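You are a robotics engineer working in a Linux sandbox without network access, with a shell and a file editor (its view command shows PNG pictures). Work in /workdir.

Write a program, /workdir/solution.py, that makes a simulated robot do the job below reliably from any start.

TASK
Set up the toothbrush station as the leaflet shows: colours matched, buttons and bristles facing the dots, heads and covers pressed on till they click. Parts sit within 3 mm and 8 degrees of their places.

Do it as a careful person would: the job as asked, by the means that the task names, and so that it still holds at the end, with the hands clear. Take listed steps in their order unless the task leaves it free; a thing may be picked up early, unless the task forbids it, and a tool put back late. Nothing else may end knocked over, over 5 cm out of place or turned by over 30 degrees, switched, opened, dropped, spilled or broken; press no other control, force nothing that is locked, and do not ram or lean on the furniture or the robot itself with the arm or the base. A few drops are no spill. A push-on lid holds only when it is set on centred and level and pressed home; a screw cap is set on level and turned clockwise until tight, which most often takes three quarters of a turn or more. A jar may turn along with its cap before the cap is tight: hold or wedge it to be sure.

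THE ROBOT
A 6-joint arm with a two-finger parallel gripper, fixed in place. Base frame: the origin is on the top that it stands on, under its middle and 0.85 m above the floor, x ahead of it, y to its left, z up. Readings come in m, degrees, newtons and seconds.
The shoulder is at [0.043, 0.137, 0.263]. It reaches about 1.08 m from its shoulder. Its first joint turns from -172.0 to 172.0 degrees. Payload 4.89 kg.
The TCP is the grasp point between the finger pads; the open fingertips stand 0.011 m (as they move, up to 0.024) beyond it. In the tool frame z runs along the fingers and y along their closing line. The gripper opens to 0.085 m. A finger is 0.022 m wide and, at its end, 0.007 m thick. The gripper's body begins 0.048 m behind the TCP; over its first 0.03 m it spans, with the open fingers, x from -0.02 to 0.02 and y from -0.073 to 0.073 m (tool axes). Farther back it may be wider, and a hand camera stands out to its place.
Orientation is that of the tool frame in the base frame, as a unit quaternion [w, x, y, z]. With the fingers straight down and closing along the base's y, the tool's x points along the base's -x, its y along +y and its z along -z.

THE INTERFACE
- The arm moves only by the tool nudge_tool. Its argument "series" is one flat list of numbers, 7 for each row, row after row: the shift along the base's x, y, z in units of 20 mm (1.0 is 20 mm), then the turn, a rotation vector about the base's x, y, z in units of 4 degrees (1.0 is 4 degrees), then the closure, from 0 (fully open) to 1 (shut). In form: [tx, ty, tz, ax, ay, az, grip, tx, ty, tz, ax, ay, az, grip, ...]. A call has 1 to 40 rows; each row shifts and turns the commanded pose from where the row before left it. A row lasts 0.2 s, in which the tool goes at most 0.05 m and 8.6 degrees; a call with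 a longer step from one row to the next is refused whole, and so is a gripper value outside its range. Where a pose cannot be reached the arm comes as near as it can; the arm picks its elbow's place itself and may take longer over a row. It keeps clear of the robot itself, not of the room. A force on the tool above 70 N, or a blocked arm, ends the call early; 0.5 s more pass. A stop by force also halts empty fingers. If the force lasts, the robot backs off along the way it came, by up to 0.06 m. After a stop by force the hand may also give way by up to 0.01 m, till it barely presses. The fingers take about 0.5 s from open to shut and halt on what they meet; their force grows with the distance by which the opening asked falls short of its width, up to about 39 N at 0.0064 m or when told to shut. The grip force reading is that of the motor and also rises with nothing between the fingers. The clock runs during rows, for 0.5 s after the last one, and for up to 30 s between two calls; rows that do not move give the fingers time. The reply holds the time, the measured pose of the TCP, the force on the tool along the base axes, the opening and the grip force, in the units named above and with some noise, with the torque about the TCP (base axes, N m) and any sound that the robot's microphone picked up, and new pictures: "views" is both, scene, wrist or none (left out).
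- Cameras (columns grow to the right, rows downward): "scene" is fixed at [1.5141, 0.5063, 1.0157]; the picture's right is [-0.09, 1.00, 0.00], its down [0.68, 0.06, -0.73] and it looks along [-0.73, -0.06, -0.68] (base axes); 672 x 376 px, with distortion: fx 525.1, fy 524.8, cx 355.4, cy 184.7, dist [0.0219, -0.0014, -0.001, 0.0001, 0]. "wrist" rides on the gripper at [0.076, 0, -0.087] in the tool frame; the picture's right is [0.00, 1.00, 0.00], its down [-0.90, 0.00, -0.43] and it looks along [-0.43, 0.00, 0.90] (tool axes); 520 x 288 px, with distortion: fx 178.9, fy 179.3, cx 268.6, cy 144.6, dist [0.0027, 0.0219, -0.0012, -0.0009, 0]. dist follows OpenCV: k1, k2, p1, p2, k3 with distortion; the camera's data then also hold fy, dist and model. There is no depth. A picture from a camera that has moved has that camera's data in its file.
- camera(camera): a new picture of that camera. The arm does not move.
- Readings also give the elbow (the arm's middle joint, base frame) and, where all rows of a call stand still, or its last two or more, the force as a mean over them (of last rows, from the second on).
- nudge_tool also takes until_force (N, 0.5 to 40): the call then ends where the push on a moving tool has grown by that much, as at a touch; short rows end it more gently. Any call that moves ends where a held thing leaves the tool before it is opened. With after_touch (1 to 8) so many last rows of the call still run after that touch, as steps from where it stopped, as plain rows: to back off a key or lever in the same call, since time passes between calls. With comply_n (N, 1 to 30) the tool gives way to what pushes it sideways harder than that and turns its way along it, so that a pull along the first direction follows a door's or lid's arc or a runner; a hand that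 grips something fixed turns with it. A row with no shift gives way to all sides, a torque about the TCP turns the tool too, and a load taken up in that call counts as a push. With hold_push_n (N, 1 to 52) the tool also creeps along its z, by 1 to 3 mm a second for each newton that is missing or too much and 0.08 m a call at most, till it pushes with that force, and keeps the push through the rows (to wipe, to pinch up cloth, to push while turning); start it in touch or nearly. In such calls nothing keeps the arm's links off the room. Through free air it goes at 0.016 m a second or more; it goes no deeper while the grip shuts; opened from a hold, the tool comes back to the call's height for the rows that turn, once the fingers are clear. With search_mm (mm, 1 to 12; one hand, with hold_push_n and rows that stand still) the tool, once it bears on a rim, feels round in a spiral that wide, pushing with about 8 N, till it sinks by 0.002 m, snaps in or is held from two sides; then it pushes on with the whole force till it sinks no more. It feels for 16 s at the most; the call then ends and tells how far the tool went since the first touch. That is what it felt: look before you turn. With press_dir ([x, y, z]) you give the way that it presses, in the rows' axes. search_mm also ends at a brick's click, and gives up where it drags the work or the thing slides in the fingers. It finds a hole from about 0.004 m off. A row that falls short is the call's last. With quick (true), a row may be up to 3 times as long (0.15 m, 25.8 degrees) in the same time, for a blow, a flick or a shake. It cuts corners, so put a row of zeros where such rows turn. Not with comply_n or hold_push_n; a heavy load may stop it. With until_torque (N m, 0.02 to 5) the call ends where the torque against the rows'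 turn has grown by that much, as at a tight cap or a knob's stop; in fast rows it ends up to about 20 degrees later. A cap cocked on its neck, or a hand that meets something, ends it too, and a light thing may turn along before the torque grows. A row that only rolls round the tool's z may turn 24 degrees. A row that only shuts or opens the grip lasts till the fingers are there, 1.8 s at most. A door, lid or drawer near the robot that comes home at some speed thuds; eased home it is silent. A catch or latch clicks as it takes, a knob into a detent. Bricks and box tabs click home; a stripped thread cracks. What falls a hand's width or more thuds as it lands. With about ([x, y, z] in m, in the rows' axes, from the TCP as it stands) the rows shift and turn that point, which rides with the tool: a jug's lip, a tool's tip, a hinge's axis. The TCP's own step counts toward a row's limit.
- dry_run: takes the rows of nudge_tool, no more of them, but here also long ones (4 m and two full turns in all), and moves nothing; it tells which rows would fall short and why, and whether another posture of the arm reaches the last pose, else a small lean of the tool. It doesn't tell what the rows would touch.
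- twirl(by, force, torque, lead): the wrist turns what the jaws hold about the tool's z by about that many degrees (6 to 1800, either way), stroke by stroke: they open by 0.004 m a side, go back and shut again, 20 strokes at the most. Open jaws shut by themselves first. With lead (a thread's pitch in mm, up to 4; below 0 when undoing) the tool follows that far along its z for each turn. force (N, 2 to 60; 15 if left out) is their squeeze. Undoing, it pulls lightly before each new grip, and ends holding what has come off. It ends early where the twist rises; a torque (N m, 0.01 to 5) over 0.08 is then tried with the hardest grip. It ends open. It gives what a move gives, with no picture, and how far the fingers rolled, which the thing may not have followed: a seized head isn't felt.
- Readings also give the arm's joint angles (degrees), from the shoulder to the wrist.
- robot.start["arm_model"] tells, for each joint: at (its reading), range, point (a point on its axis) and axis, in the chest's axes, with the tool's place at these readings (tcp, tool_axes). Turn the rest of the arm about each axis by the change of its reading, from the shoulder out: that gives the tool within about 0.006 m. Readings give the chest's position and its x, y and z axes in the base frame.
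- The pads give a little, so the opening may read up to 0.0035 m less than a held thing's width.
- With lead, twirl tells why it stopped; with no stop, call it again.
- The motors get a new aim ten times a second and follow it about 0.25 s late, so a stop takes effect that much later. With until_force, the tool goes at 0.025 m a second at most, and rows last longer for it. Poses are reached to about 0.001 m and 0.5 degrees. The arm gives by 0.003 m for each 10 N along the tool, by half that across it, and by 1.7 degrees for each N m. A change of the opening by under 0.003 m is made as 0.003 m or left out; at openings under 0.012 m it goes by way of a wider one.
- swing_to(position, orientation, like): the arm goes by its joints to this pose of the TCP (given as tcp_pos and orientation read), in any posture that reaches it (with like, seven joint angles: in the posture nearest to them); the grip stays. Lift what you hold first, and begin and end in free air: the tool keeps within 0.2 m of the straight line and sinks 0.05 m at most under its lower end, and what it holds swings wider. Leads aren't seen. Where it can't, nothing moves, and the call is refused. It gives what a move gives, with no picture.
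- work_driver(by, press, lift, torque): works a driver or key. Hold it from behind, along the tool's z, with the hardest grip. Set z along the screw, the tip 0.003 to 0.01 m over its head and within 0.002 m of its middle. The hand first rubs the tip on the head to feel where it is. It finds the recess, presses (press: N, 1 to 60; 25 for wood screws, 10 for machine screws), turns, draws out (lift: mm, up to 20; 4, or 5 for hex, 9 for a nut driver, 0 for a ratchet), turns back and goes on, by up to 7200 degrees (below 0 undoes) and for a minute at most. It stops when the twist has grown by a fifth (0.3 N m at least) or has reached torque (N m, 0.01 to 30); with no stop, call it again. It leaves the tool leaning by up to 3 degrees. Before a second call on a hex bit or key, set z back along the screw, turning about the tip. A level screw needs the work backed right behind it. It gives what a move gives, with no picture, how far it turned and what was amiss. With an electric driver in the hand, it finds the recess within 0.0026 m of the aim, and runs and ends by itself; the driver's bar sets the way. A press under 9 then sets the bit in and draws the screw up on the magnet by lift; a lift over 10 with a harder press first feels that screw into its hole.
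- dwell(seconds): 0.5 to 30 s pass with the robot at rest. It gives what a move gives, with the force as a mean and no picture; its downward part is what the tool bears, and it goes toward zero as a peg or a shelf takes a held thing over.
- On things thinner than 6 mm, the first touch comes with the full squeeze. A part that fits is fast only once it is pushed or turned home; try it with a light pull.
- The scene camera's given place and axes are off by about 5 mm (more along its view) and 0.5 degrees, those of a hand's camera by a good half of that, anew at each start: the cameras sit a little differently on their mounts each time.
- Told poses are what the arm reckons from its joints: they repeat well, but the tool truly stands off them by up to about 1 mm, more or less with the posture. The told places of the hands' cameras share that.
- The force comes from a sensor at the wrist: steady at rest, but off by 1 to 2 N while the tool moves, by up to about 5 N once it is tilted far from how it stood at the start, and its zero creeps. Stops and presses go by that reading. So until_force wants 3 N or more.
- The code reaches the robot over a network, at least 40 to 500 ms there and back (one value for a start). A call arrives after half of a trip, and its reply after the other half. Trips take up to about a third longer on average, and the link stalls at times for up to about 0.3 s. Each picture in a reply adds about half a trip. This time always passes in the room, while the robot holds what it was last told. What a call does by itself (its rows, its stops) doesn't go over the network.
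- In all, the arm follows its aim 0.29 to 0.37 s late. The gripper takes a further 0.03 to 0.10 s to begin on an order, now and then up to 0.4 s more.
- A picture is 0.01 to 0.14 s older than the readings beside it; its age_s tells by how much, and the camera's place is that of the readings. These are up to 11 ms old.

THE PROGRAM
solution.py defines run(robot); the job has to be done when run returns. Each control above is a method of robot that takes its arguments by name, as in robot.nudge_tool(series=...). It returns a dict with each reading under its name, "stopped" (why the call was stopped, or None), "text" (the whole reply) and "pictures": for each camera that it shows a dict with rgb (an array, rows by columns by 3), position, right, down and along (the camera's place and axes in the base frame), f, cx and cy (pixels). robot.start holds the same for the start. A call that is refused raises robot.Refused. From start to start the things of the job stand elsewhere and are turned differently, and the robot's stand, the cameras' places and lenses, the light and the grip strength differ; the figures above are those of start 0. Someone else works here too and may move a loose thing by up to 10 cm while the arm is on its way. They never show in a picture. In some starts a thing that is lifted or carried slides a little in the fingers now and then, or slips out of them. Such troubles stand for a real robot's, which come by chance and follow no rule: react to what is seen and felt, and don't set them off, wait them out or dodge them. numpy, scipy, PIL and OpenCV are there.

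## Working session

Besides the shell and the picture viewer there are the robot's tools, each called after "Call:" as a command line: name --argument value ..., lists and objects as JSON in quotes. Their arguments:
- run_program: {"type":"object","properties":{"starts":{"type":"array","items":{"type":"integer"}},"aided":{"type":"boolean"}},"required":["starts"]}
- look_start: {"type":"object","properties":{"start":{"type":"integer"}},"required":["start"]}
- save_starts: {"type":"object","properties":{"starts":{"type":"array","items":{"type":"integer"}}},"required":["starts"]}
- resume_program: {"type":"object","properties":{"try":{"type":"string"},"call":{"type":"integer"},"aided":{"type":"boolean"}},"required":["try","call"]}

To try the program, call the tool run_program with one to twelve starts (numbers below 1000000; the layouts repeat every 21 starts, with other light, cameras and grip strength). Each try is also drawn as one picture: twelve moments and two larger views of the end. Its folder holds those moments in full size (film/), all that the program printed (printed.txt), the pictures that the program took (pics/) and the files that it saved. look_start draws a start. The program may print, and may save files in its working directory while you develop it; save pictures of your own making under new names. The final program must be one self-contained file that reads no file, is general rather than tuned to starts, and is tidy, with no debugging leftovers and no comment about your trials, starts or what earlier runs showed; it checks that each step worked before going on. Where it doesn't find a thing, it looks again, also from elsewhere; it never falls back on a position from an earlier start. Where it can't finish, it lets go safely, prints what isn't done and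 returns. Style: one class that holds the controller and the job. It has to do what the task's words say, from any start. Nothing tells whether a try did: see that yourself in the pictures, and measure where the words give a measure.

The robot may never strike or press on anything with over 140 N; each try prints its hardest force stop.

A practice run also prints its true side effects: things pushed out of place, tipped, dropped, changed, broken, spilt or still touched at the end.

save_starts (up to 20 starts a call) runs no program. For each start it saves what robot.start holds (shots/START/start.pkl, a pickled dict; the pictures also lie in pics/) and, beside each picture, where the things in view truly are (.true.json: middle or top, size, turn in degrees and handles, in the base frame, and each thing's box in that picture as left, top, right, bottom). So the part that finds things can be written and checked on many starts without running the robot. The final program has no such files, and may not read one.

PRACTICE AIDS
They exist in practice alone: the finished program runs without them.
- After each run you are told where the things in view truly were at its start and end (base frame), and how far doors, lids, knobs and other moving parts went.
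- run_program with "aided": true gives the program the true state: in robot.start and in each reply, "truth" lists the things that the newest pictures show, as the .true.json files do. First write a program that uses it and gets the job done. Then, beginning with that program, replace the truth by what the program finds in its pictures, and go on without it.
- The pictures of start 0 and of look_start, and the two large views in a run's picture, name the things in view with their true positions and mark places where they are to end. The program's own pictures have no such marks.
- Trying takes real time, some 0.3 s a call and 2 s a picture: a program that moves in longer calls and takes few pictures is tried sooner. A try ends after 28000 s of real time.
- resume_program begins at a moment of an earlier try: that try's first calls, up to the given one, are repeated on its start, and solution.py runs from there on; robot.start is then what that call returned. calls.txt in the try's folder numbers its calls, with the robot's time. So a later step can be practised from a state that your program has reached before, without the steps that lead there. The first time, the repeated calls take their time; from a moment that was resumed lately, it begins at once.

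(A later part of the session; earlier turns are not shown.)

Call:
run_program --starts '[0,2,3,4,5,6,7,8,10,12,13,14]' --aided true

```text
start 0: the program ran to its end; ended at 1346 s after 484 calls; force stops 0; side effects: none; picture: runs/017_start0/film.png
truly, at the start (base frame, m): toothbrush dock middle [0.495, 0.452, 0.024], turned 54.0 degrees; bamboo deck plate middle [0.721, 0.605, 0.021], turned 45.0 degrees; blue toothbrush handle middle [0.255, 0.282, 0.076], turned 49.0 degrees; blue name ring middle [0.391, 0.256, 0.01], turned 49.0 degrees; pink toothbrush handle middle [0.301, 0.335, 0.076], turned 49.0 degrees; pink name ring middle [0.299, 0.15, 0.01], turned 49.0 degrees; green toothbrush handle middle [0.209, 0.229, 0.076], turned 49.0 degrees; green name ring middle [0.345, 0.203, 0.01], turned 49.0 degrees; white rinsing cup middle [0.766, 0.768, 0.049], turned 45.0 degrees; toothpaste tube with the red cap middle [0.839, 0.699, 0.068], turned 45.0 degrees; blue brush head middle [0.254, 0.189, 0.038], turned 49.0 degrees; clear head cover middle [0.592, 0.631, 0.03], turned 45.0 degrees; pink brush head middle [0.3, 0.242, 0.038], turned 49.0 degrees; clear head cover middle [0.627, 0.667, 0.03], turned 45.0 degrees; green brush head middle [0.346, 0.295, 0.038], turned 49.0 degrees; clear head cover middle [0.663, 0.702, 0.03], turned 45.0 degrees
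truly, at the end (base frame, m): toothbrush dock middle [0.495, 0.452, 0.024], turned 54.0 degrees; bamboo deck plate middle [0.494, 0.452, 0.037], turned 54.0 degrees; blue toothbrush handle middle [0.487, 0.381, 0.084], turned 55.0 degrees; blue name ring middle [0.486, 0.381, 0.13], turned 55.0 degrees; pink toothbrush handle middle [0.523, 0.431, 0.084], turned 54.0 degrees; pink name ring middle [0.523, 0.431, 0.13], turned 55.0 degrees; green toothbrush handle middle [0.559, 0.481, 0.084], turned 54.0 degrees; green name ring middle [0.559, 0.481, 0.13], turned 50.0 degrees; white rinsing cup middle [0.449, 0.436, 0.057], turned 62.0 degrees; toothpaste tube with the red cap middle [0.499, 0.504, 0.076], turned 54.0 degrees; blue brush head middle [0.487, 0.381, 0.166], turned 58.0 degrees; clear head cover middle [0.559, 0.481, 0.182], turned 42.0 degrees; pink brush head middle [0.523, 0.431, 0.166], turned 54.0 degrees; clear head cover middle [0.523, 0.431, 0.182], turned 33.0 degrees; green brush head middle [0.56, 0.481, 0.166], turned 50.0 degrees; clear head cover middle [0.487, 0.381, 0.182], turned 34.0 degrees
Setback: the hand met something on its way to the pink head
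The toothbrush station is set up.
ppla 1.0/0 | ccup 0.3 | ttub 0.6/0 | bhan 0.8/1 | phan 0.7/0 | ghan 0.9/0 | brin 0.7 | prin 0.7 | grin 0.9 | bhea 0.8/4 | phea 0.7/0 | ghea 1.1/-4 | fcov 0.8 | scov 0.7 | tcov 0.9
notes ['the hand met something on its way to the pink head'] cpu 233

start 2: the program ran to its end; ended at 1380 s after 560 calls; force stops 0; side effects: none; picture: runs/017_start2/film.png
truly, at the start (base frame, m): toothbrush dock middle [0.691, -0.073, 0.024], turned -161.0 degrees; bamboo deck plate middle [0.942, -0.064, 0.021], turned -2.0 degrees; blue toothbrush handle middle [0.398, 0.019, 0.076], turned 1.0 degrees; blue name ring middle [0.47, -0.1, 0.01], turned 1.0 degrees; pink toothbrush handle middle [0.468, 0.02, 0.076], turned 1.0 degrees; pink name ring middle [0.33, -0.102, 0.01], turned 1.0 degrees; green toothbrush handle middle [0.328, 0.018, 0.076], turned 1.0 degrees; green name ring middle [0.4, -0.101, 0.01], turned 1.0 degrees; white rinsing cup middle [1.092, 0.015, 0.049], turned -2.0 degrees; toothpaste tube with the red cap middle [1.092, -0.085, 0.068], turned -2.0 degrees; blue brush head middle [0.329, -0.042, 0.038], turned 1.0 degrees; clear head cover middle [0.855, 0.043, 0.019], turned -91.0 degrees; pink brush head middle [0.399, -0.041, 0.038], turned 1.0 degrees; clear head cover middle [1.017, 0.047, 0.019], turned 171.0 degrees; green brush head middle [0.469, -0.04, 0.038], turned 1.0 degrees; clear head cover middle [0.973, 0.045, 0.03], turned -2.0 degrees
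truly, at the end (base frame, m): toothbrush dock middle [0.691, -0.073, 0.024], turned -161.0 degrees; bamboo deck plate middle [0.692, -0.073, 0.037], turned -161.0 degrees; blue toothbrush handle middle [0.739, -0.02, 0.084], turned -159.0 degrees; blue name ring middle [0.739, -0.02, 0.13], turned 19.0 degrees; pink toothbrush handle middle [0.68, -0.04, 0.084], turned -162.0 degrees; pink name ring middle [0.681, -0.04, 0.13], turned 11.0 degrees; green toothbrush handle middle [0.622, -0.059, 0.084], turned -161.0 degrees; green name ring middle [0.622, -0.059, 0.13], turned 16.0 degrees; white rinsing cup middle [0.738, -0.087, 0.057], turned 1.0 degrees; toothpaste tube with the red cap middle [0.658, -0.113, 0.076], turned -159.0 degrees; blue brush head middle [0.739, -0.02, 0.166], turned -157.0 degrees; clear head cover middle [0.68, -0.04, 0.182], turned -146.0 degrees; pink brush head middle [0.68, -0.04, 0.166], turned -161.0 degrees; clear head cover middle [0.622, -0.059, 0.182], turned -77.0 degrees; green brush head middle [0.622, -0.059, 0.166], turned -165.0 degrees; clear head cover middle [0.739, -0.02, 0.182], turned 7.0 degrees
The toothbrush station is set up.
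ppla 1.0/0 | ccup 1.0 | ttub 0.9/2 | bhan 0.6/2 | phan 0.4/-1 | ghan 1.8/0 | brin 0.6 | prin 1.3 | grin 1.8 | bhea 0.6/4 | phea 0.4/0 | ghea 1.8/-4 | fcov 0.6 | scov 0.4 | tcov 1.8
notes ['moved cover1'] cpu 273

start 3: the program ran to its end; ended at 1724 s after 620 calls; force stops 0; side effects: none; picture: runs/017_start3/film.png
truly, at the start (base frame, m): toothbrush dock middle [0.464, 0.427, 0.024], turned 34.0 degrees; bamboo deck plate middle [0.682, 0.579, 0.021], turned 48.0 degrees; blue toothbrush handle middle [0.26, 0.279, 0.076], turned 45.0 degrees; blue name ring middle [0.394, 0.243, 0.01], turned 45.0 degrees; pink toothbrush handle middle [0.31, 0.328, 0.076], turned 45.0 degrees; pink name ring middle [0.295, 0.144, 0.01], turned 45.0 degrees; green toothbrush handle middle [0.21, 0.23, 0.076], turned 45.0 degrees; green name ring middle [0.345, 0.194, 0.01], turned 45.0 degrees; white rinsing cup middle [0.718, 0.744, 0.049], turned 48.0 degrees; toothpaste tube with the red cap middle [0.585, 0.628, 0.068], turned 83.0 degrees; blue brush head middle [0.253, 0.187, 0.038], turned 45.0 degrees; clear head cover middle [0.547, 0.587, 0.019], turned -56.0 degrees; pink brush head middle [0.302, 0.236, 0.038], turned 45.0 degrees; clear head cover middle [0.62, 0.675, 0.019], turned 96.0 degrees; green brush head middle [0.352, 0.286, 0.038], turned 45.0 degrees; clear head cover middle [0.621, 0.757, 0.013], turned 40.0 degrees
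truly, at the end (base frame, m): toothbrush dock middle [0.464, 0.427, 0.024], turned 34.0 degrees; bamboo deck plate middle [0.464, 0.427, 0.037], turned 34.0 degrees; blue toothbrush handle middle [0.432, 0.364, 0.084], turned 35.0 degrees; blue name ring middle [0.432, 0.364, 0.13], turned 63.0 degrees; pink toothbrush handle middle [0.484, 0.399, 0.084], turned 35.0 degrees; pink name ring middle [0.484, 0.399, 0.13], turned 42.0 degrees; green toothbrush handle middle [0.534, 0.433, 0.084], turned 35.0 degrees; green name ring middle [0.534, 0.433, 0.13], turned 70.0 degrees; white rinsing cup middle [0.416, 0.427, 0.057], turned 22.0 degrees; toothpaste tube with the red cap middle [0.486, 0.474, 0.076], turned 40.0 degrees; blue brush head middle [0.433, 0.364, 0.166], turned 38.0 degrees; clear head cover middle [0.432, 0.364, 0.182], turned -7.0 degrees; pink brush head middle [0.484, 0.398, 0.166], turned 36.0 degrees; clear head cover middle [0.534, 0.433, 0.182], turned -107.0 degrees; green brush head middle [0.534, 0.433, 0.166], turned 37.0 degrees; clear head cover middle [0.484, 0.399, 0.182], turned -25.0 degrees
The toothbrush station is set up.
ppla 0.0/0 | ccup 0.7 | ttub 1.0/6 | bhan 0.3/1 | phan 0.9/1 | ghan 0.7/1 | brin 0.3 | prin 0.9 | grin 0.7 | bhea 1.1/4 | phea 0.8/2 | ghea 0.7/3 | fcov 0.3 | scov 0.9 | tcov 0.7
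notes [] cpu 291

start 4: the program ran to its end; ended at 441 s after 184 calls; force stops 0; side effects: none; picture: runs/017_start4/film.png
truly, at the start (base frame, m): toothbrush dock middle [0.489, -0.492, 0.024], turned -38.0 degrees; bamboo deck plate middle [0.659, -0.668, 0.021], turned -45.0 degrees; blue toothbrush handle middle [0.323, -0.219, 0.076], turned -41.0 degrees; blue name ring middle [0.296, -0.355, 0.01], turned -41.0 degrees; pink toothbrush handle middle [0.375, -0.265, 0.076], turned -41.0 degrees; pink name ring middle [0.191, -0.263, 0.01], turned -41.0 degrees; green toothbrush handle middle [0.27, -0.173, 0.076], turned -41.0 degrees; green name ring middle [0.243, -0.309, 0.01], turned -41.0 degrees; white rinsing cup middle [0.822, -0.713, 0.049], turned -45.0 degrees; toothpaste tube with the red cap middle [0.753, -0.785, 0.068], turned -45.0 degrees; blue brush head middle [0.23, -0.218, 0.038], turned -41.0 degrees; clear head cover middle [0.685, -0.539, 0.03], turned -45.0 degrees; pink brush head middle [0.283, -0.264, 0.038], turned -41.0 degrees; clear head cover middle [0.707, -0.576, 0.019], turned 103.0 degrees; green brush head middle [0.335, -0.311, 0.038], turned -41.0 degrees; clear head cover middle [0.755, -0.609, 0.03], turned -45.0 degrees
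truly, at the end (base frame, m): toothbrush dock middle [0.489, -0.492, 0.024], turned -39.0 degrees; bamboo deck plate middle [0.489, -0.492, 0.037], turned -39.0 degrees; blue toothbrush handle middle [0.323, -0.219, 0.076], turned -41.0 degrees; blue name ring middle [0.296, -0.355, 0.01], turned -41.0 degrees; pink toothbrush handle middle [0.375, -0.265, 0.076], turned -41.0 degrees; pink name ring middle [0.191, -0.263, 0.01], turned -41.0 degrees; green toothbrush handle middle [0.27, -0.173, 0.076], turned -41.0 degrees; green name ring middle [0.243, -0.309, 0.01], turned -41.0 degrees; white rinsing cup middle [0.476, -0.446, 0.057], turned -26.0 degrees; toothpaste tube with the red cap middle [0.541, -0.499, 0.076], turned -39.0 degrees; blue brush head middle [0.23, -0.218, 0.038], turned -41.0 degrees; clear head cover middle [0.632, -0.509, 0.024], turned 78.0 degrees; pink brush head middle [0.283, -0.264, 0.038], turned -41.0 degrees; clear head cover middle [0.634, -0.483, 0.024], turned -114.0 degrees; green brush head middle [0.335, -0.311, 0.038], turned -41.0 degrees; clear head cover middle [0.755, -0.609, 0.03], turned -45.0 degrees
Setback: the arm was stopped on its way: out of reach
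Setback: the arm was stopped on its way: out of reach
Setback: the arm was stopped on its way: out of reach
Setback: the arm was stopped on its way: out of reach
Setback: the arm was stopped on its way: out of reach
Setback: the arm was stopped on its way: out of reach
Setback: the arm was stopped on its way: out of reach
Stopped: the blue handle could not be put in its place
Not done: blue handle, pink handle, green handle, blue ring, pink ring, green ring, blue head, pink head, green head, first cover, second cover, third cover
ppla 0.0/0 | ccup 1.0 | ttub 0.3/0 | bhan 278.1/-2!! | phan 270.2/-2!! | ghan 456.5/-2!! | brin 212.4!! | prin 395.2!! | grin 388.0!! | bhea 347.4/-2!! | phea 339.5/-2!! | ghea 331.5/-2!! | fcov 266.7 t180!! | scov 228.5 t180!! | tcov 202.3 t180!!
notes ['moved cover1', 'the arm was stopped on its way: out of reach', 'the arm was stopped on its way: out of reach', 'the arm was stopped on its way: out of reach', 'the arm was stopped on its way: out of reach', 'the arm was stopped on its way: out of reach', 'the arm was stopped on its way: out of reach', 'the arm was stopped on its way: out of reach'] cpu 101

start 5: the program ran to its end; ended at 780 s after 348 calls; force stops 0; side effects: none; picture: runs/017_start5/film.png
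truly, at the start (base frame, m): toothbrush dock middle [0.457, -0.538, 0.024], turned -55.0 degrees; bamboo deck plate middle [0.623, -0.703, 0.021], turned -45.0 degrees; blue toothbrush handle middle [0.317, -0.285, 0.076], turned -42.0 degrees; blue name ring middle [0.29, -0.421, 0.01], turned -42.0 degrees; pink toothbrush handle middle [0.37, -0.331, 0.076], turned -42.0 degrees; pink name ring middle [0.185, -0.328, 0.01], turned -42.0 degrees; green toothbrush handle middle [0.265, -0.238, 0.076], turned -42.0 degrees; green name ring middle [0.238, -0.375, 0.01], turned -42.0 degrees; white rinsing cup middle [0.786, -0.748, 0.049], turned -45.0 degrees; toothpaste tube with the red cap middle [0.718, -0.821, 0.068], turned -45.0 degrees; blue brush head middle [0.225, -0.283, 0.038], turned -42.0 degrees; clear head cover middle [0.649, -0.574, 0.03], turned -45.0 degrees; pink brush head middle [0.277, -0.33, 0.038], turned -42.0 degrees; clear head cover middle [0.744, -0.694, 0.019], turned -122.0 degrees; green brush head middle [0.33, -0.376, 0.038], turned -42.0 degrees; clear head cover middle [0.708, -0.624, 0.019], turned 126.0 degrees
truly, at the end (base frame, m): toothbrush dock middle [0.457, -0.538, 0.024], turned -55.0 degrees; bamboo deck plate middle [0.457, -0.538, 0.037], turned -54.0 degrees; blue toothbrush handle middle [0.318, -0.285, 0.076], turned -43.0 degrees; blue name ring middle [0.29, -0.421, 0.01], turned -42.0 degrees; pink toothbrush handle middle [0.37, -0.331, 0.076], turned -42.0 degrees; pink name ring middle [0.185, -0.328, 0.01], turned -42.0 degrees; green toothbrush handle middle [0.265, -0.238, 0.076], turned -42.0 degrees; green name ring middle [0.238, -0.375, 0.01], turned -42.0 degrees; white rinsing cup middle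 [0.457, -0.489, 0.057], turned 0.0 degrees; toothpaste tube with the red cap middle [0.504, -0.559, 0.076], turned -53.0 degrees; blue brush head middle [0.225, -0.283, 0.038], turned -42.0 degrees; clear head cover middle [0.649, -0.574, 0.03], turned -45.0 degrees; pink brush head middle [0.277, -0.33, 0.038], turned -42.0 degrees; clear head cover middle [0.612, -0.67, 0.03], turned 146.0 degrees; green brush head middle [0.33, -0.376, 0.038], turned -42.0 degrees; clear head cover middle [0.656, -0.626, 0.03], turned -143.0 degrees
Setback: the plate did not come up
Setback: the third cover did not come up
Setback: the arm was stopped on its way: out of reach
Setback: the arm was stopped on its way: out of reach
Setback: the blue handle slipped out
Setback: the arm was stopped on its way: out of reach
Setback: the arm was stopped on its way: out of reach
Setback: the arm was stopped on its way: out of reach
Setback: the arm was stopped on its way: out of reach
Setback: the arm was stopped on its way: out of reach
Stopped: the blue handle could not be put in its place
Not done: blue handle, pink handle, green handle, blue ring, pink ring, green ring, blue head, pink head, green head, first cover, second cover, third cover
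ppla 0.0/1 | ccup 0.6 | ttub 1.3/2 | bhan 234.5/12!! | phan 234.4/13!! | ghan 420.8/13!! | brin 180.1!! | prin 355.8!! | grin 346.7!! | bhea 308.0/13!! | phea 302.2/13!! | ghea 297.5/13!! | fcov 305.0!! | scov 263.2!! | tcov 220.7!!
notes ['the plate did not come up', 'moved cover1', 'the third cover did not come up', 'the arm was stopped on its way: out of reach', 'the arm was stopped on its way: out of reach', 'the blue handle slipped out', 'the arm was stopped on its way: out of reach', 'the arm was stopped on its way: out of reach', 'the arm was stopped on its way: out of reach', 'the arm was stopped on its way: out of reach', 'the arm was stopped on its way: out of reach'] cpu 157

start 6: the program ran to its end; ended at 1445 s after 599 calls; force stops 0; side effects: none; picture: runs/017_start6/film.png
truly, at the start (base frame, m): toothbrush dock middle [0.665, -0.05, 0.024], turned -134.0 degrees; bamboo deck plate middle [0.925, -0.064, 0.021], turned 0.0 degrees; blue toothbrush handle middle [0.406, 0.028, 0.076], turned 0.0 degrees; blue name ring middle [0.476, -0.092, 0.01], turned 0.0 degrees; pink toothbrush handle middle [0.476, 0.028, 0.076], turned 0.0 degrees; pink name ring middle [0.336, -0.093, 0.01], turned 0.0 degrees; green toothbrush handle middle [0.336, 0.027, 0.076], turned 0.0 degrees; green name ring middle [0.406, -0.092, 0.01], turned 0.0 degrees; white rinsing cup middle [1.071, 0.021, 0.049], turned 0.0 degrees; toothpaste tube with the red cap middle [1.075, -0.079, 0.068], turned 0.0 degrees; blue brush head middle [0.336, -0.033, 0.038], turned 0.0 degrees; clear head cover middle [0.851, 0.045, 0.03], turned 0.0 degrees; pink brush head middle [0.406, -0.033, 0.038], turned 0.0 degrees; clear head cover middle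 [1.107, 0.095, 0.013], turned 177.0 degrees; green brush head middle [0.476, -0.032, 0.038], turned 0.0 degrees; clear head cover middle [0.948, 0.103, 0.013], turned 91.0 degrees
truly, at the end (base frame, m): toothbrush dock middle [0.665, -0.05, 0.024], turned -134.0 degrees; bamboo deck plate middle [0.666, -0.049, 0.037], turned -134.0 degrees; blue toothbrush handle middle [0.684, 0.019, 0.084], turned -133.0 degrees; blue name ring middle [0.684, 0.019, 0.13], turned 30.0 degrees; pink toothbrush handle middle [0.641, -0.026, 0.084], turned -135.0 degrees; pink name ring middle [0.641, -0.027, 0.13], turned 30.0 degrees; green toothbrush handle middle [0.599, -0.071, 0.084], turned -133.0 degrees; green name ring middle [0.599, -0.071, 0.13], turned 14.0 degrees; white rinsing cup middle [0.713, -0.039, 0.057], turned 20.0 degrees; toothpaste tube with the red cap middle [0.655, -0.101, 0.076], turned -133.0 degrees; blue brush head middle [0.684, 0.019, 0.166], turned -131.0 degrees; clear head cover middle [0.599, -0.071, 0.182], turned -35.0 degrees; pink brush head middle [0.641, -0.026, 0.166], turned -130.0 degrees; clear head cover middle [0.641, -0.026, 0.182], turned -168.0 degrees; green brush head middle [0.598, -0.071, 0.166], turned -135.0 degrees; clear head cover middle [0.684, 0.019, 0.182], turned 179.0 degrees
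Setback: the arm was stopped on its way: stopped in row 17: the held thing left the tool; the commanded pose is now the measured one
The toothbrush station is set up.
ppla 1.4/0 | ccup 1.4 | ttub 1.6/1 | bhan 0.9/1 | phan 0.8/-1 | ghan 1.9/1 | brin 0.9 | prin 1.3 | grin 1.9 | bhea 0.9/3 | phea 0.8/4 | ghea 1.0/-1 | fcov 0.9 | scov 0.8 | tcov 1.9
notes ['the arm was stopped on its way: stopped in row 17: the held thing left the tool; the comma'] cpu 282

start 7: the program ran to its end; ended at 26 s after 12 calls; force stops 0; side effects: none; picture: runs/017_start7/film.png
truly, at the start (base frame, m): toothbrush dock middle [0.444, -0.438, 0.024], turned 133.0 degrees; bamboo deck plate middle [0.634, -0.647, 0.021], turned -45.0 degrees; blue toothbrush handle middle [0.319, -0.218, 0.076], turned -42.0 degrees; blue name ring middle [0.289, -0.354, 0.01], turned -42.0 degrees; pink toothbrush handle middle [0.37, -0.265, 0.076], turned -42.0 degrees; pink name ring middle [0.186, -0.26, 0.01], turned -42.0 degrees; green toothbrush handle middle [0.267, -0.171, 0.076], turned -42.0 degrees; green name ring middle [0.238, -0.307, 0.01], turned -42.0 degrees; white rinsing cup middle [0.797, -0.691, 0.049], turned -45.0 degrees; toothpaste tube with the red cap middle [0.728, -0.764, 0.068], turned -45.0 degrees; blue brush head middle [0.226, -0.216, 0.038], turned -42.0 degrees; clear head cover middle [0.659, -0.518, 0.03], turned -45.0 degrees; pink brush head middle [0.278, -0.263, 0.038], turned -42.0 degrees; clear head cover middle [0.751, -0.634, 0.019], turned -127.0 degrees; green brush head middle [0.33, -0.31, 0.038], turned -42.0 degrees; clear head cover middle [0.73, -0.588, 0.03], turned -45.0 degrees
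truly, at the end (base frame, m): toothbrush dock middle [0.444, -0.438, 0.024], turned 133.0 degrees; bamboo deck plate middle [0.634, -0.647, 0.021], turned -45.0 degrees; blue toothbrush handle middle [0.319, -0.218, 0.076], turned -42.0 degrees; blue name ring middle [0.289, -0.354, 0.01], turned -42.0 degrees; pink toothbrush handle middle [0.37, -0.265, 0.076], turned -42.0 degrees; pink name ring middle [0.186, -0.26, 0.01], turned -42.0 degrees; green toothbrush handle middle [0.267, -0.171, 0.076], turned -42.0 degrees; green name ring middle [0.238, -0.307, 0.01], turned -42.0 degrees; white rinsing cup middle [0.797, -0.691, 0.049], turned -45.0 degrees; toothpaste tube with the red cap middle [0.728, -0.764, 0.068], turned -45.0 degrees; blue brush head middle [0.226, -0.216, 0.038], turned -42.0 degrees; clear head cover middle [0.659, -0.518, 0.03], turned -45.0 degrees; pink brush head middle [0.278, -0.263, 0.038], turned -42.0 degrees; clear head cover middle [0.751, -0.634, 0.019], turned -127.0 degrees; green brush head middle [0.33, -0.31, 0.038], turned -42.0 degrees; clear head cover middle [0.73, -0.588, 0.03], turned -45.0 degrees
Stopped: the arm was stopped on its way: out of reach
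Not done: plate, cup, tube, blue handle, pink handle, green handle, blue ring, pink ring, green ring, blue head, pink head, green head, first cover, second cover, third cover
ppla 282.9/-178!! | ccup 402.1!! | ttub 477.3/-178!! | bhan 309.2/-175!! | phan 179.6/-175!! | ghan 254.8/-175!! | brin 274.1!! | prin 344.2!! | grin 232.3!! | bhea 396.7/-175!! | phea 275.5/-175!! | ghea 171.1/-175!! | fcov 219.6!! | scov 264.3!! | tcov 314.8!!
notes [] cpu 2

start 8: the program ran to its end; ended at 1193 s after 497 calls; force stops 0; side effects: none; picture: runs/017_start8/film.png
truly, at the start (base frame, m): toothbrush dock middle [0.707, -0.05, 0.024], turned -89.0 degrees; bamboo deck plate middle [0.946, -0.069, 0.021], turned 1.0 degrees; blue toothbrush handle middle [0.401, 0.014, 0.076], turned -4.0 degrees; blue name ring middle [0.462, -0.111, 0.01], turned -4.0 degrees; pink toothbrush handle middle [0.471, 0.009, 0.076], turned -4.0 degrees; pink name ring middle [0.323, -0.101, 0.01], turned -4.0 degrees; green toothbrush handle middle [0.331, 0.019, 0.076], turned -4.0 degrees; green name ring middle [0.392, -0.106, 0.01], turned -4.0 degrees; white rinsing cup middle [1.104, 0.006, 0.049], turned 176.0 degrees; toothpaste tube with the red cap middle [1.096, -0.083, 0.068], turned 1.0 degrees; blue brush head middle [0.327, -0.041, 0.038], turned -4.0 degrees; clear head cover middle [0.871, 0.04, 0.03], turned 1.0 degrees; pink brush head middle [0.397, -0.046, 0.038], turned -4.0 degrees; clear head cover middle [1.034, 0.094, 0.013], turned -179.0 degrees; green brush head middle [0.467, -0.051, 0.038], turned -4.0 degrees; clear head cover middle [0.971, 0.041, 0.03], turned 1.0 degrees
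truly, at the end (base frame, m): toothbrush dock middle [0.707, -0.05, 0.024], turned -89.0 degrees; bamboo deck plate middle [0.706, -0.05, 0.037], turned -89.0 degrees; blue toothbrush handle middle [0.672, 0.011, 0.084], turned -90.0 degrees; blue name ring middle [0.672, 0.011, 0.13], turned 11.0 degrees; pink toothbrush handle middle [0.673, -0.051, 0.084], turned -89.0 degrees; pink name ring middle [0.673, -0.051, 0.13], turned -5.0 degrees; green toothbrush handle middle [0.674, -0.113, 0.084], turned -89.0 degrees; green name ring middle [0.674, -0.114, 0.13], turned 14.0 degrees; white rinsing cup middle [0.734, -0.009, 0.057], turned -156.0 degrees; toothpaste tube with the red cap middle [0.736, -0.094, 0.076], turned -89.0 degrees; blue brush head middle [0.671, 0.011, 0.166], turned -85.0 degrees; clear head cover middle [0.674, -0.113, 0.182], turned -4.0 degrees; pink brush head middle [0.673, -0.051, 0.166], turned -84.0 degrees; clear head cover middle [0.673, -0.051, 0.182], turned -94.0 degrees; green brush head middle [0.674, -0.113, 0.166], turned -89.0 degrees; clear head cover middle [0.672, 0.011, 0.182], turned -5.0 degrees
The toothbrush station is set up.
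ppla 1.0/0 | ccup 0.6 | ttub 0.9/0 | bhan 0.7/-1 | phan 0.6/0 | ghan 0.6/0 | brin 0.7 | prin 0.6 | grin 1.5 | bhea 0.6/4 | phea 0.6/5 | ghea 0.6/0 | fcov 0.7 | scov 0.6 | tcov 0.6
notes [] cpu 237

start 10: the program ran to its end; ended at 1512 s after 543 calls; force stops 0; side effects: none; picture: runs/017_start10/film.png
truly, at the start (base frame, m): toothbrush dock middle [0.66, -0.046, 0.024], turned 136.0 degrees; bamboo deck plate middle [0.915, -0.068, 0.021], turned -4.0 degrees; blue toothbrush handle middle [0.402, 0.023, 0.076], turned -6.0 degrees; blue name ring middle [0.459, -0.104, 0.01], turned -6.0 degrees; pink toothbrush handle middle [0.472, 0.015, 0.076], turned -6.0 degrees; pink name ring middle [0.32, -0.088, 0.01], turned -6.0 degrees; green toothbrush handle middle [0.333, 0.031, 0.076], turned -6.0 degrees; green name ring middle [0.389, -0.096, 0.01], turned -6.0 degrees; white rinsing cup middle [1.068, 0.004, 0.049], turned -4.0 degrees; toothpaste tube with the red cap middle [1.063, -0.096, 0.068], turned -4.0 degrees; blue brush head middle [0.326, -0.029, 0.038], turned -6.0 degrees; clear head cover middle [0.85, 0.046, 0.03], turned -4.0 degrees; pink brush head middle [0.396, -0.037, 0.038], turned -6.0 degrees; clear head cover middle [0.922, 0.038, 0.019], turned 173.0 degrees; green brush head middle [0.465, -0.045, 0.038], turned -6.0 degrees; clear head cover middle [0.975, 0.042, 0.019], turned 161.0 degrees
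truly, at the end (base frame, m): toothbrush dock middle [0.66, -0.046, 0.024], turned 136.0 degrees; bamboo deck plate middle [0.661, -0.046, 0.037], turned 136.0 degrees; blue toothbrush handle middle [0.73, -0.065, 0.084], turned 137.0 degrees; blue name ring middle [0.73, -0.065, 0.13], turned 11.0 degrees; pink toothbrush handle middle [0.685, -0.022, 0.084], turned 136.0 degrees; pink name ring middle [0.685, -0.022, 0.13], turned -6.0 degrees; green toothbrush handle middle [0.641, 0.022, 0.084], turned 136.0 degrees; green name ring middle [0.641, 0.022, 0.13], turned 22.0 degrees; white rinsing cup middle [0.67, -0.093, 0.057], turned 12.0 degrees; toothpaste tube with the red cap middle [0.609, -0.034, 0.076], turned 136.0 degrees; blue brush head middle [0.73, -0.065, 0.166], turned 141.0 degrees; clear head cover middle [0.685, -0.022, 0.182], turned -10.0 degrees; pink brush head middle [0.685, -0.022, 0.166], turned 134.0 degrees; clear head cover middle [0.641, 0.022, 0.182], turned 4.0 degrees; green brush head middle [0.641, 0.022, 0.166], turned 141.0 degrees; clear head cover middle [0.73, -0.065, 0.182], turned -67.0 degrees
The toothbrush station is set up.
ppla 1.0/0 | ccup 0.7 | ttub 0.7/0 | bhan 1.6/1 | phan 1.3/0 | ghan 1.6/0 | brin 1.6 | prin 1.3 | grin 1.6 | bhea 1.6/5 | phea 1.3/-2 | ghea 1.6/5 | fcov 1.6 | scov 1.3 | tcov 1.6
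notes ['moved cover1', 'moved cover2'] cpu 385

start 12: the program ran to its end; ended at 48 s after 22 calls; force stops 0; side effects: none; picture: runs/017_start12/film.png
truly, at the start (base frame, m): toothbrush dock middle [0.685, 0.003, 0.024], turned -109.0 degrees; bamboo deck plate middle [0.939, -0.027, 0.021], turned -1.0 degrees; blue toothbrush handle middle [0.408, 0.081, 0.076], turned 2.0 degrees; blue name ring middle [0.482, -0.036, 0.01], turned 2.0 degrees; pink toothbrush handle middle [0.478, 0.083, 0.076], turned 2.0 degrees; pink name ring middle [0.343, -0.042, 0.01], turned 2.0 degrees; green toothbrush handle middle [0.338, 0.078, 0.076], turned 2.0 degrees; green name ring middle [0.413, -0.039, 0.01], turned 2.0 degrees; white rinsing cup middle [1.087, 0.054, 0.049], turned -1.0 degrees; toothpaste tube with the red cap middle [1.089, -0.046, 0.068], turned -1.0 degrees; blue brush head middle [0.34, 0.018, 0.038], turned 2.0 degrees; clear head cover middle [0.868, 0.083, 0.03], turned -1.0 degrees; pink brush head middle [0.41, 0.02, 0.038], turned 2.0 degrees; clear head cover middle [1.102, 0.157, 0.013], turned 94.0 degrees; green brush head middle [0.48, 0.023, 0.038], turned 2.0 degrees; clear head cover middle [0.968, 0.082, 0.03], turned -1.0 degrees
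truly, at the end (base frame, m): toothbrush dock middle [0.685, 0.003, 0.024], turned -109.0 degrees; bamboo deck plate middle [0.939, -0.027, 0.021], turned -1.0 degrees; blue toothbrush handle middle [0.408, 0.081, 0.076], turned 2.0 degrees; blue name ring middle [0.482, -0.036, 0.01], turned 2.0 degrees; pink toothbrush handle middle [0.478, 0.083, 0.076], turned 2.0 degrees; pink name ring middle [0.343, -0.042, 0.01], turned 2.0 degrees; green toothbrush handle middle [0.338, 0.078, 0.076], turned 2.0 degrees; green name ring middle [0.413, -0.039, 0.01], turned 2.0 degrees; white rinsing cup middle [1.087, 0.054, 0.049], turned -1.0 degrees; toothpaste tube with the red cap middle [1.089, -0.046, 0.068], turned -1.0 degrees; blue brush head middle [0.34, 0.018, 0.038], turned 2.0 degrees; clear head cover middle [0.868, 0.083, 0.03], turned -1.0 degrees; pink brush head middle [0.41, 0.02, 0.038], turned 2.0 degrees; clear head cover middle [1.102, 0.157, 0.013], turned 94.0 degrees; green brush head middle [0.48, 0.023, 0.038], turned 2.0 degrees; clear head cover middle [0.968, 0.082, 0.03], turned -1.0 degrees
Stopped: the plate is not to be seen
Not done: plate, cup, tube, blue handle, pink handle, green handle, blue ring, pink ring, green ring, blue head, pink head, green head, first cover, second cover, third cover
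ppla 256.3/108!! | ccup 363.7!! | ttub 392.7/108!! | bhan 264.8/111!! | phan 187.6/111!! | ghan 318.7/111!! | brin 250.1!! | prin 336.6!! | grin 250.0!! | bhea 360.5/111!! | phea 274.2/111!! | ghea 210.0/111!! | fcov 247.8!! | scov 272.6!! | tcov 308.1!!
notes [] cpu 6

start 13: the program ran to its end; ended at 1515 s after 608 calls; force stops 0; side effects: none; picture: runs/017_start13/film.png
truly, at the start (base frame, m): toothbrush dock middle [0.675, -0.019, 0.024], turned 14.0 degrees; bamboo deck plate middle [0.928, -0.08, 0.021], turned 1.0 degrees; blue toothbrush handle middle [0.399, 0.016, 0.076], turned -3.0 degrees; blue name ring middle [0.461, -0.108, 0.01], turned -3.0 degrees; pink toothbrush handle middle [0.469, 0.012, 0.076], turned -3.0 degrees; pink name ring middle [0.322, -0.099, 0.01], turned -3.0 degrees; green toothbrush handle middle [0.329, 0.021, 0.076], turned -3.0 degrees; green name ring middle [0.392, -0.103, 0.01], turned -3.0 degrees; white rinsing cup middle [1.074, 0.006, 0.049], turned 1.0 degrees; toothpaste tube with the red cap middle [1.083, -0.128, 0.068], turned 112.0 degrees; blue brush head middle [0.325, -0.04, 0.038], turned -3.0 degrees; clear head cover middle [0.855, 0.031, 0.019], turned -86.0 degrees; pink brush head middle [0.395, -0.044, 0.038], turned -3.0 degrees; clear head cover middle [1.013, 0.016, 0.019], turned -66.0 degrees; green brush head middle [0.465, -0.048, 0.038], turned -3.0 degrees; clear head cover middle [0.913, 0.034, 0.019], turned 56.0 degrees
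truly, at the end (base frame, m): toothbrush dock middle [0.675, -0.019, 0.024], turned 14.0 degrees; bamboo deck plate middle [0.676, -0.018, 0.037], turned 14.0 degrees; blue toothbrush handle middle [0.624, -0.068, 0.084], turned 16.0 degrees; blue name ring middle [0.624, -0.068, 0.13], turned 14.0 degrees; pink toothbrush handle middle [0.685, -0.053, 0.084], turned 15.0 degrees; pink name ring middle [0.685, -0.053, 0.13], turned 13.0 degrees; green toothbrush handle middle [0.745, -0.037, 0.084], turned 15.0 degrees; green name ring middle [0.745, -0.038, 0.13], turned 23.0 degrees; white rinsing cup middle [0.631, -0.001, 0.057], turned 41.0 degrees; toothpaste tube with the red cap middle [0.712, 0.018, 0.076], turned 15.0 degrees; blue brush head middle [0.624, -0.068, 0.166], turned 15.0 degrees; clear head cover middle [0.684, -0.052, 0.182], turned -162.0 degrees; pink brush head middle [0.685, -0.053, 0.166], turned 14.0 degrees; clear head cover middle [0.624, -0.068, 0.182], turned -128.0 degrees; green brush head middle [0.745, -0.038, 0.166], turned 17.0 degrees; clear head cover middle [0.744, -0.037, 0.182], turned 3.0 degrees
The toothbrush station is set up.
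ppla 1.4/0 | ccup 1.8 | ttub 0.6/1 | bhan 1.0/2 | phan 1.7/1 | ghan 1.6/1 | brin 1.0 | prin 1.7 | grin 1.6 | bhea 1.0/1 | phea 1.7/0 | ghea 1.6/3 | fcov 1.0 | scov 0.8 | tcov 0.7
notes [] cpu 281

start 14: the program ran to its end; ended at 653 s after 233 calls; force stops 0; side effects: none; picture: runs/017_start14/film.png
truly, at the start (base frame, m): toothbrush dock middle [0.733, -0.057, 0.024], turned -103.0 degrees; bamboo deck plate middle [0.938, -0.057, 0.021], turned 0.0 degrees; blue toothbrush handle middle [0.408, 0.022, 0.076], turned 6.0 degrees; blue name ring middle [0.491, -0.09, 0.01], turned 6.0 degrees; pink toothbrush handle middle [0.477, 0.029, 0.076], turned 6.0 degrees; pink name ring middle [0.352, -0.106, 0.01], turned 6.0 degrees; green toothbrush handle middle [0.338, 0.014, 0.076], turned 6.0 degrees; green name ring middle [0.421, -0.098, 0.01], turned 6.0 degrees; white rinsing cup middle [1.085, 0.027, 0.049], turned 0.0 degrees; toothpaste tube with the red cap middle [1.088, -0.073, 0.068], turned 0.0 degrees; blue brush head middle [0.345, -0.046, 0.038], turned 6.0 degrees; clear head cover middle [0.995, 0.215, 0.013], turned -43.0 degrees; pink brush head middle [0.415, -0.038, 0.038], turned 6.0 degrees; clear head cover middle [0.915, 0.053, 0.03], turned 0.0 degrees; green brush head middle [0.484, -0.031, 0.038], turned 6.0 degrees; clear head cover middle [0.965, 0.053, 0.03], turned 0.0 degrees
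truly, at the end (base frame, m): toothbrush dock middle [0.733, -0.057, 0.024], turned -103.0 degrees; bamboo deck plate middle [0.734, -0.057, 0.037], turned -103.0 degrees; blue toothbrush handle middle [0.408, 0.022, 0.076], turned 6.0 degrees; blue name ring middle [0.491, -0.09, 0.01], turned 6.0 degrees; pink toothbrush handle middle [0.477, 0.029, 0.076], turned 6.0 degrees; pink name ring middle [0.352, -0.106, 0.01], turned 6.0 degrees; green toothbrush handle middle [0.338, 0.014, 0.076], turned 6.0 degrees; green name ring middle [0.421, -0.098, 0.01], turned 6.0 degrees; white rinsing cup middle [0.769, -0.024, 0.057], turned 18.0 degrees; toothpaste tube with the red cap middle [0.75, -0.107, 0.076], turned -105.0 degrees; blue brush head middle [0.345, -0.046, 0.038], turned 6.0 degrees; clear head cover middle [0.996, 0.216, 0.013], turned 48.0 degrees; pink brush head middle [0.415, -0.038, 0.038], turned 6.0 degrees; clear head cover middle [0.915, 0.053, 0.03], turned 0.0 degrees; green brush head middle [0.484, -0.031, 0.038], turned 6.0 degrees; clear head cover middle [0.965, 0.053, 0.03], turned 0.0 degrees
Setback: no clear way to the third cover
Setback: no clear way for the third cover
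Setback: no clear way to the third cover
Setback: no clear way for the third cover
Setback: no clear way to the third cover
Setback: no clear way for the third cover
Setback: no clear way to the third cover
Stopped: the third cover could not be put in its place
Not done: blue handle, pink handle, green handle, blue ring, pink ring, green ring, blue head, pink head, green head, first cover, second cover, third cover
ppla 1.0/0 | ccup 0.3 | ttub 0.3/-2 | bhan 305.6/109!! | phan 235.9/109!! | ghan 368.9/109!! | brin 272.2!! | prin 371.9!! | grin 290.6!! | bhea 394.1/109!! | phea 312.1/109!! | ghea 251.3/109!! | fcov 256.0!! | scov 282.9!! | tcov 319.8!!
notes ['no clear way to the third cover', 'no clear way for the third cover', 'no clear way to the third cover', 'no clear way for the third cover', 'no clear way to the third cover', 'no clear way for the third cover', 'no clear way to the third cover'] cpu 128
```

```bash
cd /workdir; for n in 4 5 7; do echo == $n; grep "out of reach" runs/017_start$n/calls.log | cut -c1-330 | head -4; done; cat runs/017_start12/dev.log | cut -c1-200; sed -n '/stand_up/,$p' runs/017_start14/dev.log | cut -c1-170 | head -30
```

```text
== 4
145 375.9 13  [0.2622, -0.2346, 0.1305] F [-2.0, 2.4, -0.5]  g 0.0851 0.0  ["out of reach, approached as far as the arm can: row 6 (row 6: the arm would meet the robot's body; short by 0.004 m and 6.0 degrees)"]
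151 385.6 12  [0.2631, -0.2348, 0.1315] F [-2.3, 2.5, -0.9]  g 0.0851 0.1  ["out of reach, approached as far as the arm can: row 5 (row 5: the arm would meet the robot's body; short by 0.004 m and 5.0 degrees)"]
157 395.2 12  [0.2637, -0.2337, 0.1318] F [-1.5, 2.5, -1.2]  g 0.0851 0.0  ["out of reach, approached as far as the arm can: row 5 (row 5: the arm would meet the robot's body; short by 0.005 m and 5.0 degrees)"]
163 404.8 12  [0.2624, -0.2355, 0.1318] F [-1.8, 2.5, -1.0]  g 0.0851 0.1  ["out of reach, approached as far as the arm can: row 5 (row 5: the arm would meet the robot's body; short by 0.004 m and 5.0 degrees)"]
== 5
257 571.9 25  [0.1655, -0.3512, 0.1839] F [1.6, 0.7, 0.5]  g 0.0851 0.1  ["out of reach, approached as far as the arm can: row 17 (row 17: the arm would meet the robot's body; short by 0.005 m and 2.0 degrees)"]
259 574.6 3 {'until_force': 10} [0.1661, -0.3508, 0.2048] F [0.9, 0.3, -0.1]  g 0.0851 0.1  ["out of reach, approached as far as the arm can: row 2 (row 2: the arm would meet the robot's body; short by 0.006 m and 0.0 degrees)"]
298 669.8 28  [0.2459, -0.3118, 0.1264] F [2.5, 0.8, 1.1]  g 0.0851 0.0  ["out of reach, approached as far as the arm can: row 20 (row 20: the arm would meet the robot's body; short by 0.001 m and 5.0 degrees)"]
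300 671.9 3 {'until_force': 10} [0.2457, -0.3116, 0.1265] F [2.4, 0.6, 0.9]  g 0.0851 0.1  ["out of reach, approached as far as the arm can: row 1 (row 1: the arm would meet the robot's body; short by 0.013 m and 0.0 degrees)"]
== 7
10 25.3 40  [0.1086, -0.3439, 0.1888] F [-2.0, -0.9, 0.2]  g 0.0851 0.1  ["out of reach, approached as far as the arm can: row 27 (row 27: the arm would meet the robot's body; short by 0.014 m and 7.0 degrees)"]
[11 22s] detect plate None
[19 40s] detect plate None
[20 48s] == ck end
[22 48s] VERDICT ppla 256.3/108!! | ccup 363.7!! | ttub 392.7/108!! | bhan 264.8/111!! | phan 187.6/111!! | ghan 318.7/111!! | brin 250.1!! | prin 336.6!! | grin 250.0!! | bhea 360.5/111!! | phea 274.
[120 318s] == ck stand_up third cover
[126 347s] locate third cover 2 share 0.93 n134 margin 0.02 err[ 0.2  0.3 -0.2] t92/90
[131 370s] locate third cover 4 share 0.94 n266 margin 0.05 err[ 0.3 -0.  -0.2] t91/90
[131 370s] take third cover [ 0. -0.] (90, False)
[132 374s] SETBACK no clear way to the third cover []
[140 396s] locate third cover 2 share 0.98 n130 margin 0.11 err[ 0.6 -0.1 -1. ] t91/90
[140 396s] take third cover [ 0. -0.] (90, False)
[143 406s] examine third cover 3 share 0.98 n200 err[ 0.7 -0.1 -1.1] t90/90
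[150 420s] load third cover kept err[ 1.1  0.2 -1.2] t90/91 | fit err[ 1.7 -0.4 -1. ] t90/91 share 0.86 n51
[150 420s]   gap 0.0224 44.8
[150 420s] SETBACK no clear way for the third cover []
[152 424s] load third cover kept err[ 1.2  0.3 -0.8] t90/91 | fit err[ 1.5 -0.1 -0.6] t90/91 share 0.86 n51
[164 459s] locate third cover 2 share 0.95 n134 margin 0.18 err[-0.1  0.1 -0.9] t91/90
[164 459s] take third cover [ 0. -0.] (90, False)
[165 462s] SETBACK no clear way to the third cover []
[173 488s] locate third cover 2 share 0.98 n130 margin 0.18 err[-0.1 -0.2 -0.9] t91/90
[173 488s] take third cover [ 0. -0.] (90, False)
[176 498s] examine third cover 3 share 0.97 n203 err[-0.1 -0.4 -0.9] t91/90
[183 512s] load third cover kept err[ 0.6  0.5 -1. ] t90/90 | fit err[ 1.2 -0.3 -1. ] t90/90 share 0.84 n61
[183 512s]   gap 0.0232 44.5
[183 512s] SETBACK no clear way for the third cover []
[185 515s] load third cover kept err[ 0.6  0.4 -0.3] t90/90 | fit err[ 0.9 -0.2 -0.1] t90/90 share 0.89 n61
[196 548s] locate third cover 2 share 0.94 n138 margin 0.16 err[ 0.7 -0.2 -0.7] t91/90
[196 548s] take third cover [ 0. -0.] (90, False)
[197 552s] SETBACK no clear way to the third cover []
[205 577s] locate third cover 2 share 1.00 n130 margin 0.17 err[ 0.6 -0.7 -0.9] t91/90
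[205 577s] take third cover [ 0. -0.] (90, False)
[208 587s] examine third cover 3 share 0.99 n202 err[ 0.7 -0.7 -1.1] t91/90
[215 602s] load third cover kept err[ 1.   0.2 -0.9] t91/90 | fit err[ 1.3 -0.2 -0.9] t90/90 share 0.87 n70
[215 602s]   gap 0.0239 44.7
```

```bash
cd /workdir; grep -B3 -A3 -h "SETBACK" runs/017_start0/dev.log runs/017_start6/dev.log | cut -c1-190; grep -B4 -A3 -h -E "come up|slipped" runs/017_start5/dev.log | cut -c1-190
```

```text
[332 892s] locate pink head 2 share 0.85 n278 margin 0.27 err[ 0.8 -0.6 -0. ] y-6 t0/0
[332 892s] take pink head [0. 0.] (0, False)
[335 902s] examine pink head 3 share 0.70 n415 err[-0.2 -1.5 -0. ] y-4 t0/4
[338 908s] SETBACK the hand met something on its way to the pink head ['heard: snap']
[345 933s] examine pink handle 2 share 0.86 n221 err[ 1.6 -0.9  0.1] y-0 t0/0
[349 948s] locate pink head 2 share 0.85 n279 margin 0.26 err[-0.1 -0.1 -0. ] y1 t0/0
[349 948s] take pink head [0. 0.] (0, False)
--
[172 401s] examine second cover 3 share 0.91 n211 err[ 0.5 -0.7  0.1] t89/90
[179 414s] load second cover kept err[-0.6 -1.2  0.1] t89/90 | fit err[ 0.2 -1.2  0.6] t89/90 share 0.67 n61
[179 414s]   gap 0.0239 38.3
[180 422s] SETBACK the arm was stopped on its way: stopped in row 17: the held thing left the tool; the commanded pose is now the measured one []
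[191 447s] detect second cover (np.float64(0.79), 196, 'err[ 0.5 -0.1 -0.7] t84/77')
[195 460s] locate second cover 2 share 0.89 n112 margin 0.19 err[ 1.1 -0.5  0.3] t81/77
[195 460s] take second cover [ 0. -0.] (90, True)
[23 75s] == ck install plate
[28 86s] locate plate 2 share 0.96 n343 margin 0.44 err[-0.2  0.3  0.3] y0 t0/0
[28 86s] take plate [0. 0.] ('cup', -90)
[31 91s] examine plate 3 share 0.94 n444 err[0.  0.3 0.2] y0 t0/0
[36 101s] SETBACK the plate did not come up []
[41 109s] !!! MOVED cover1 [ 744. -694.   19.] -> [ 739. -691.   19.] 146.0 90
[51 137s] locate plate 2 share 1.00 n331 margin 0.52 err[-0.6  0.9  0.2] y0 t0/0
[51 137s] take plate [0. 0.] ('cup', -90)
--
[223 488s] locate third cover 2 share 0.74 n129 margin 0.04 err[-0.1  0.9 -1. ] t89/90
[227 497s] locate third cover 4 share 0.74 n266 margin 0.08 err[-0.9  0.1 -0.6] t89/90
[227 497s] take third cover [ 0. -0.] (90, False)
[230 504s] examine third cover 5 share 0.76 n340 err[-1.   0.1 -0.6] t89/90
[235 514s] SETBACK the third cover did not come up []
[246 535s] detect third cover (np.float64(0.85), 157, 'err[-0.7 -1.2  0.7] t90/90')
[250 554s] locate third cover 2 share 0.03 n137 margin 0.04 err[ 43.3 -45.9   3.1] t90/90
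[257 572s] SETBACK the arm was stopped on its way: out of reach []
--
[298 670s] SETBACK the arm was stopped on its way: out of reach []
[305 682s] locate blue handle 2 share 1.00 n237 margin 0.18 err[-0.6 -0.4 -0. ] y1 t0/0
[305 682s] take blue handle [0.1 0. ] (0, False)
[308 695s] examine blue handle 3 share 0.98 n339 err[-0.4 -0.3 -0. ] y0 t0/0
[315 708s] SETBACK the blue handle slipped out []
[326 729s] detect blue handle (np.float64(0.88), 214, 'err[-0.4 -0.8  0. ] y-1 t0/0')
[329 749s] SETBACK the arm was stopped on its way: out of reach []
[333 755s] SETBACK the arm was stopped on its way: out of reach []
```

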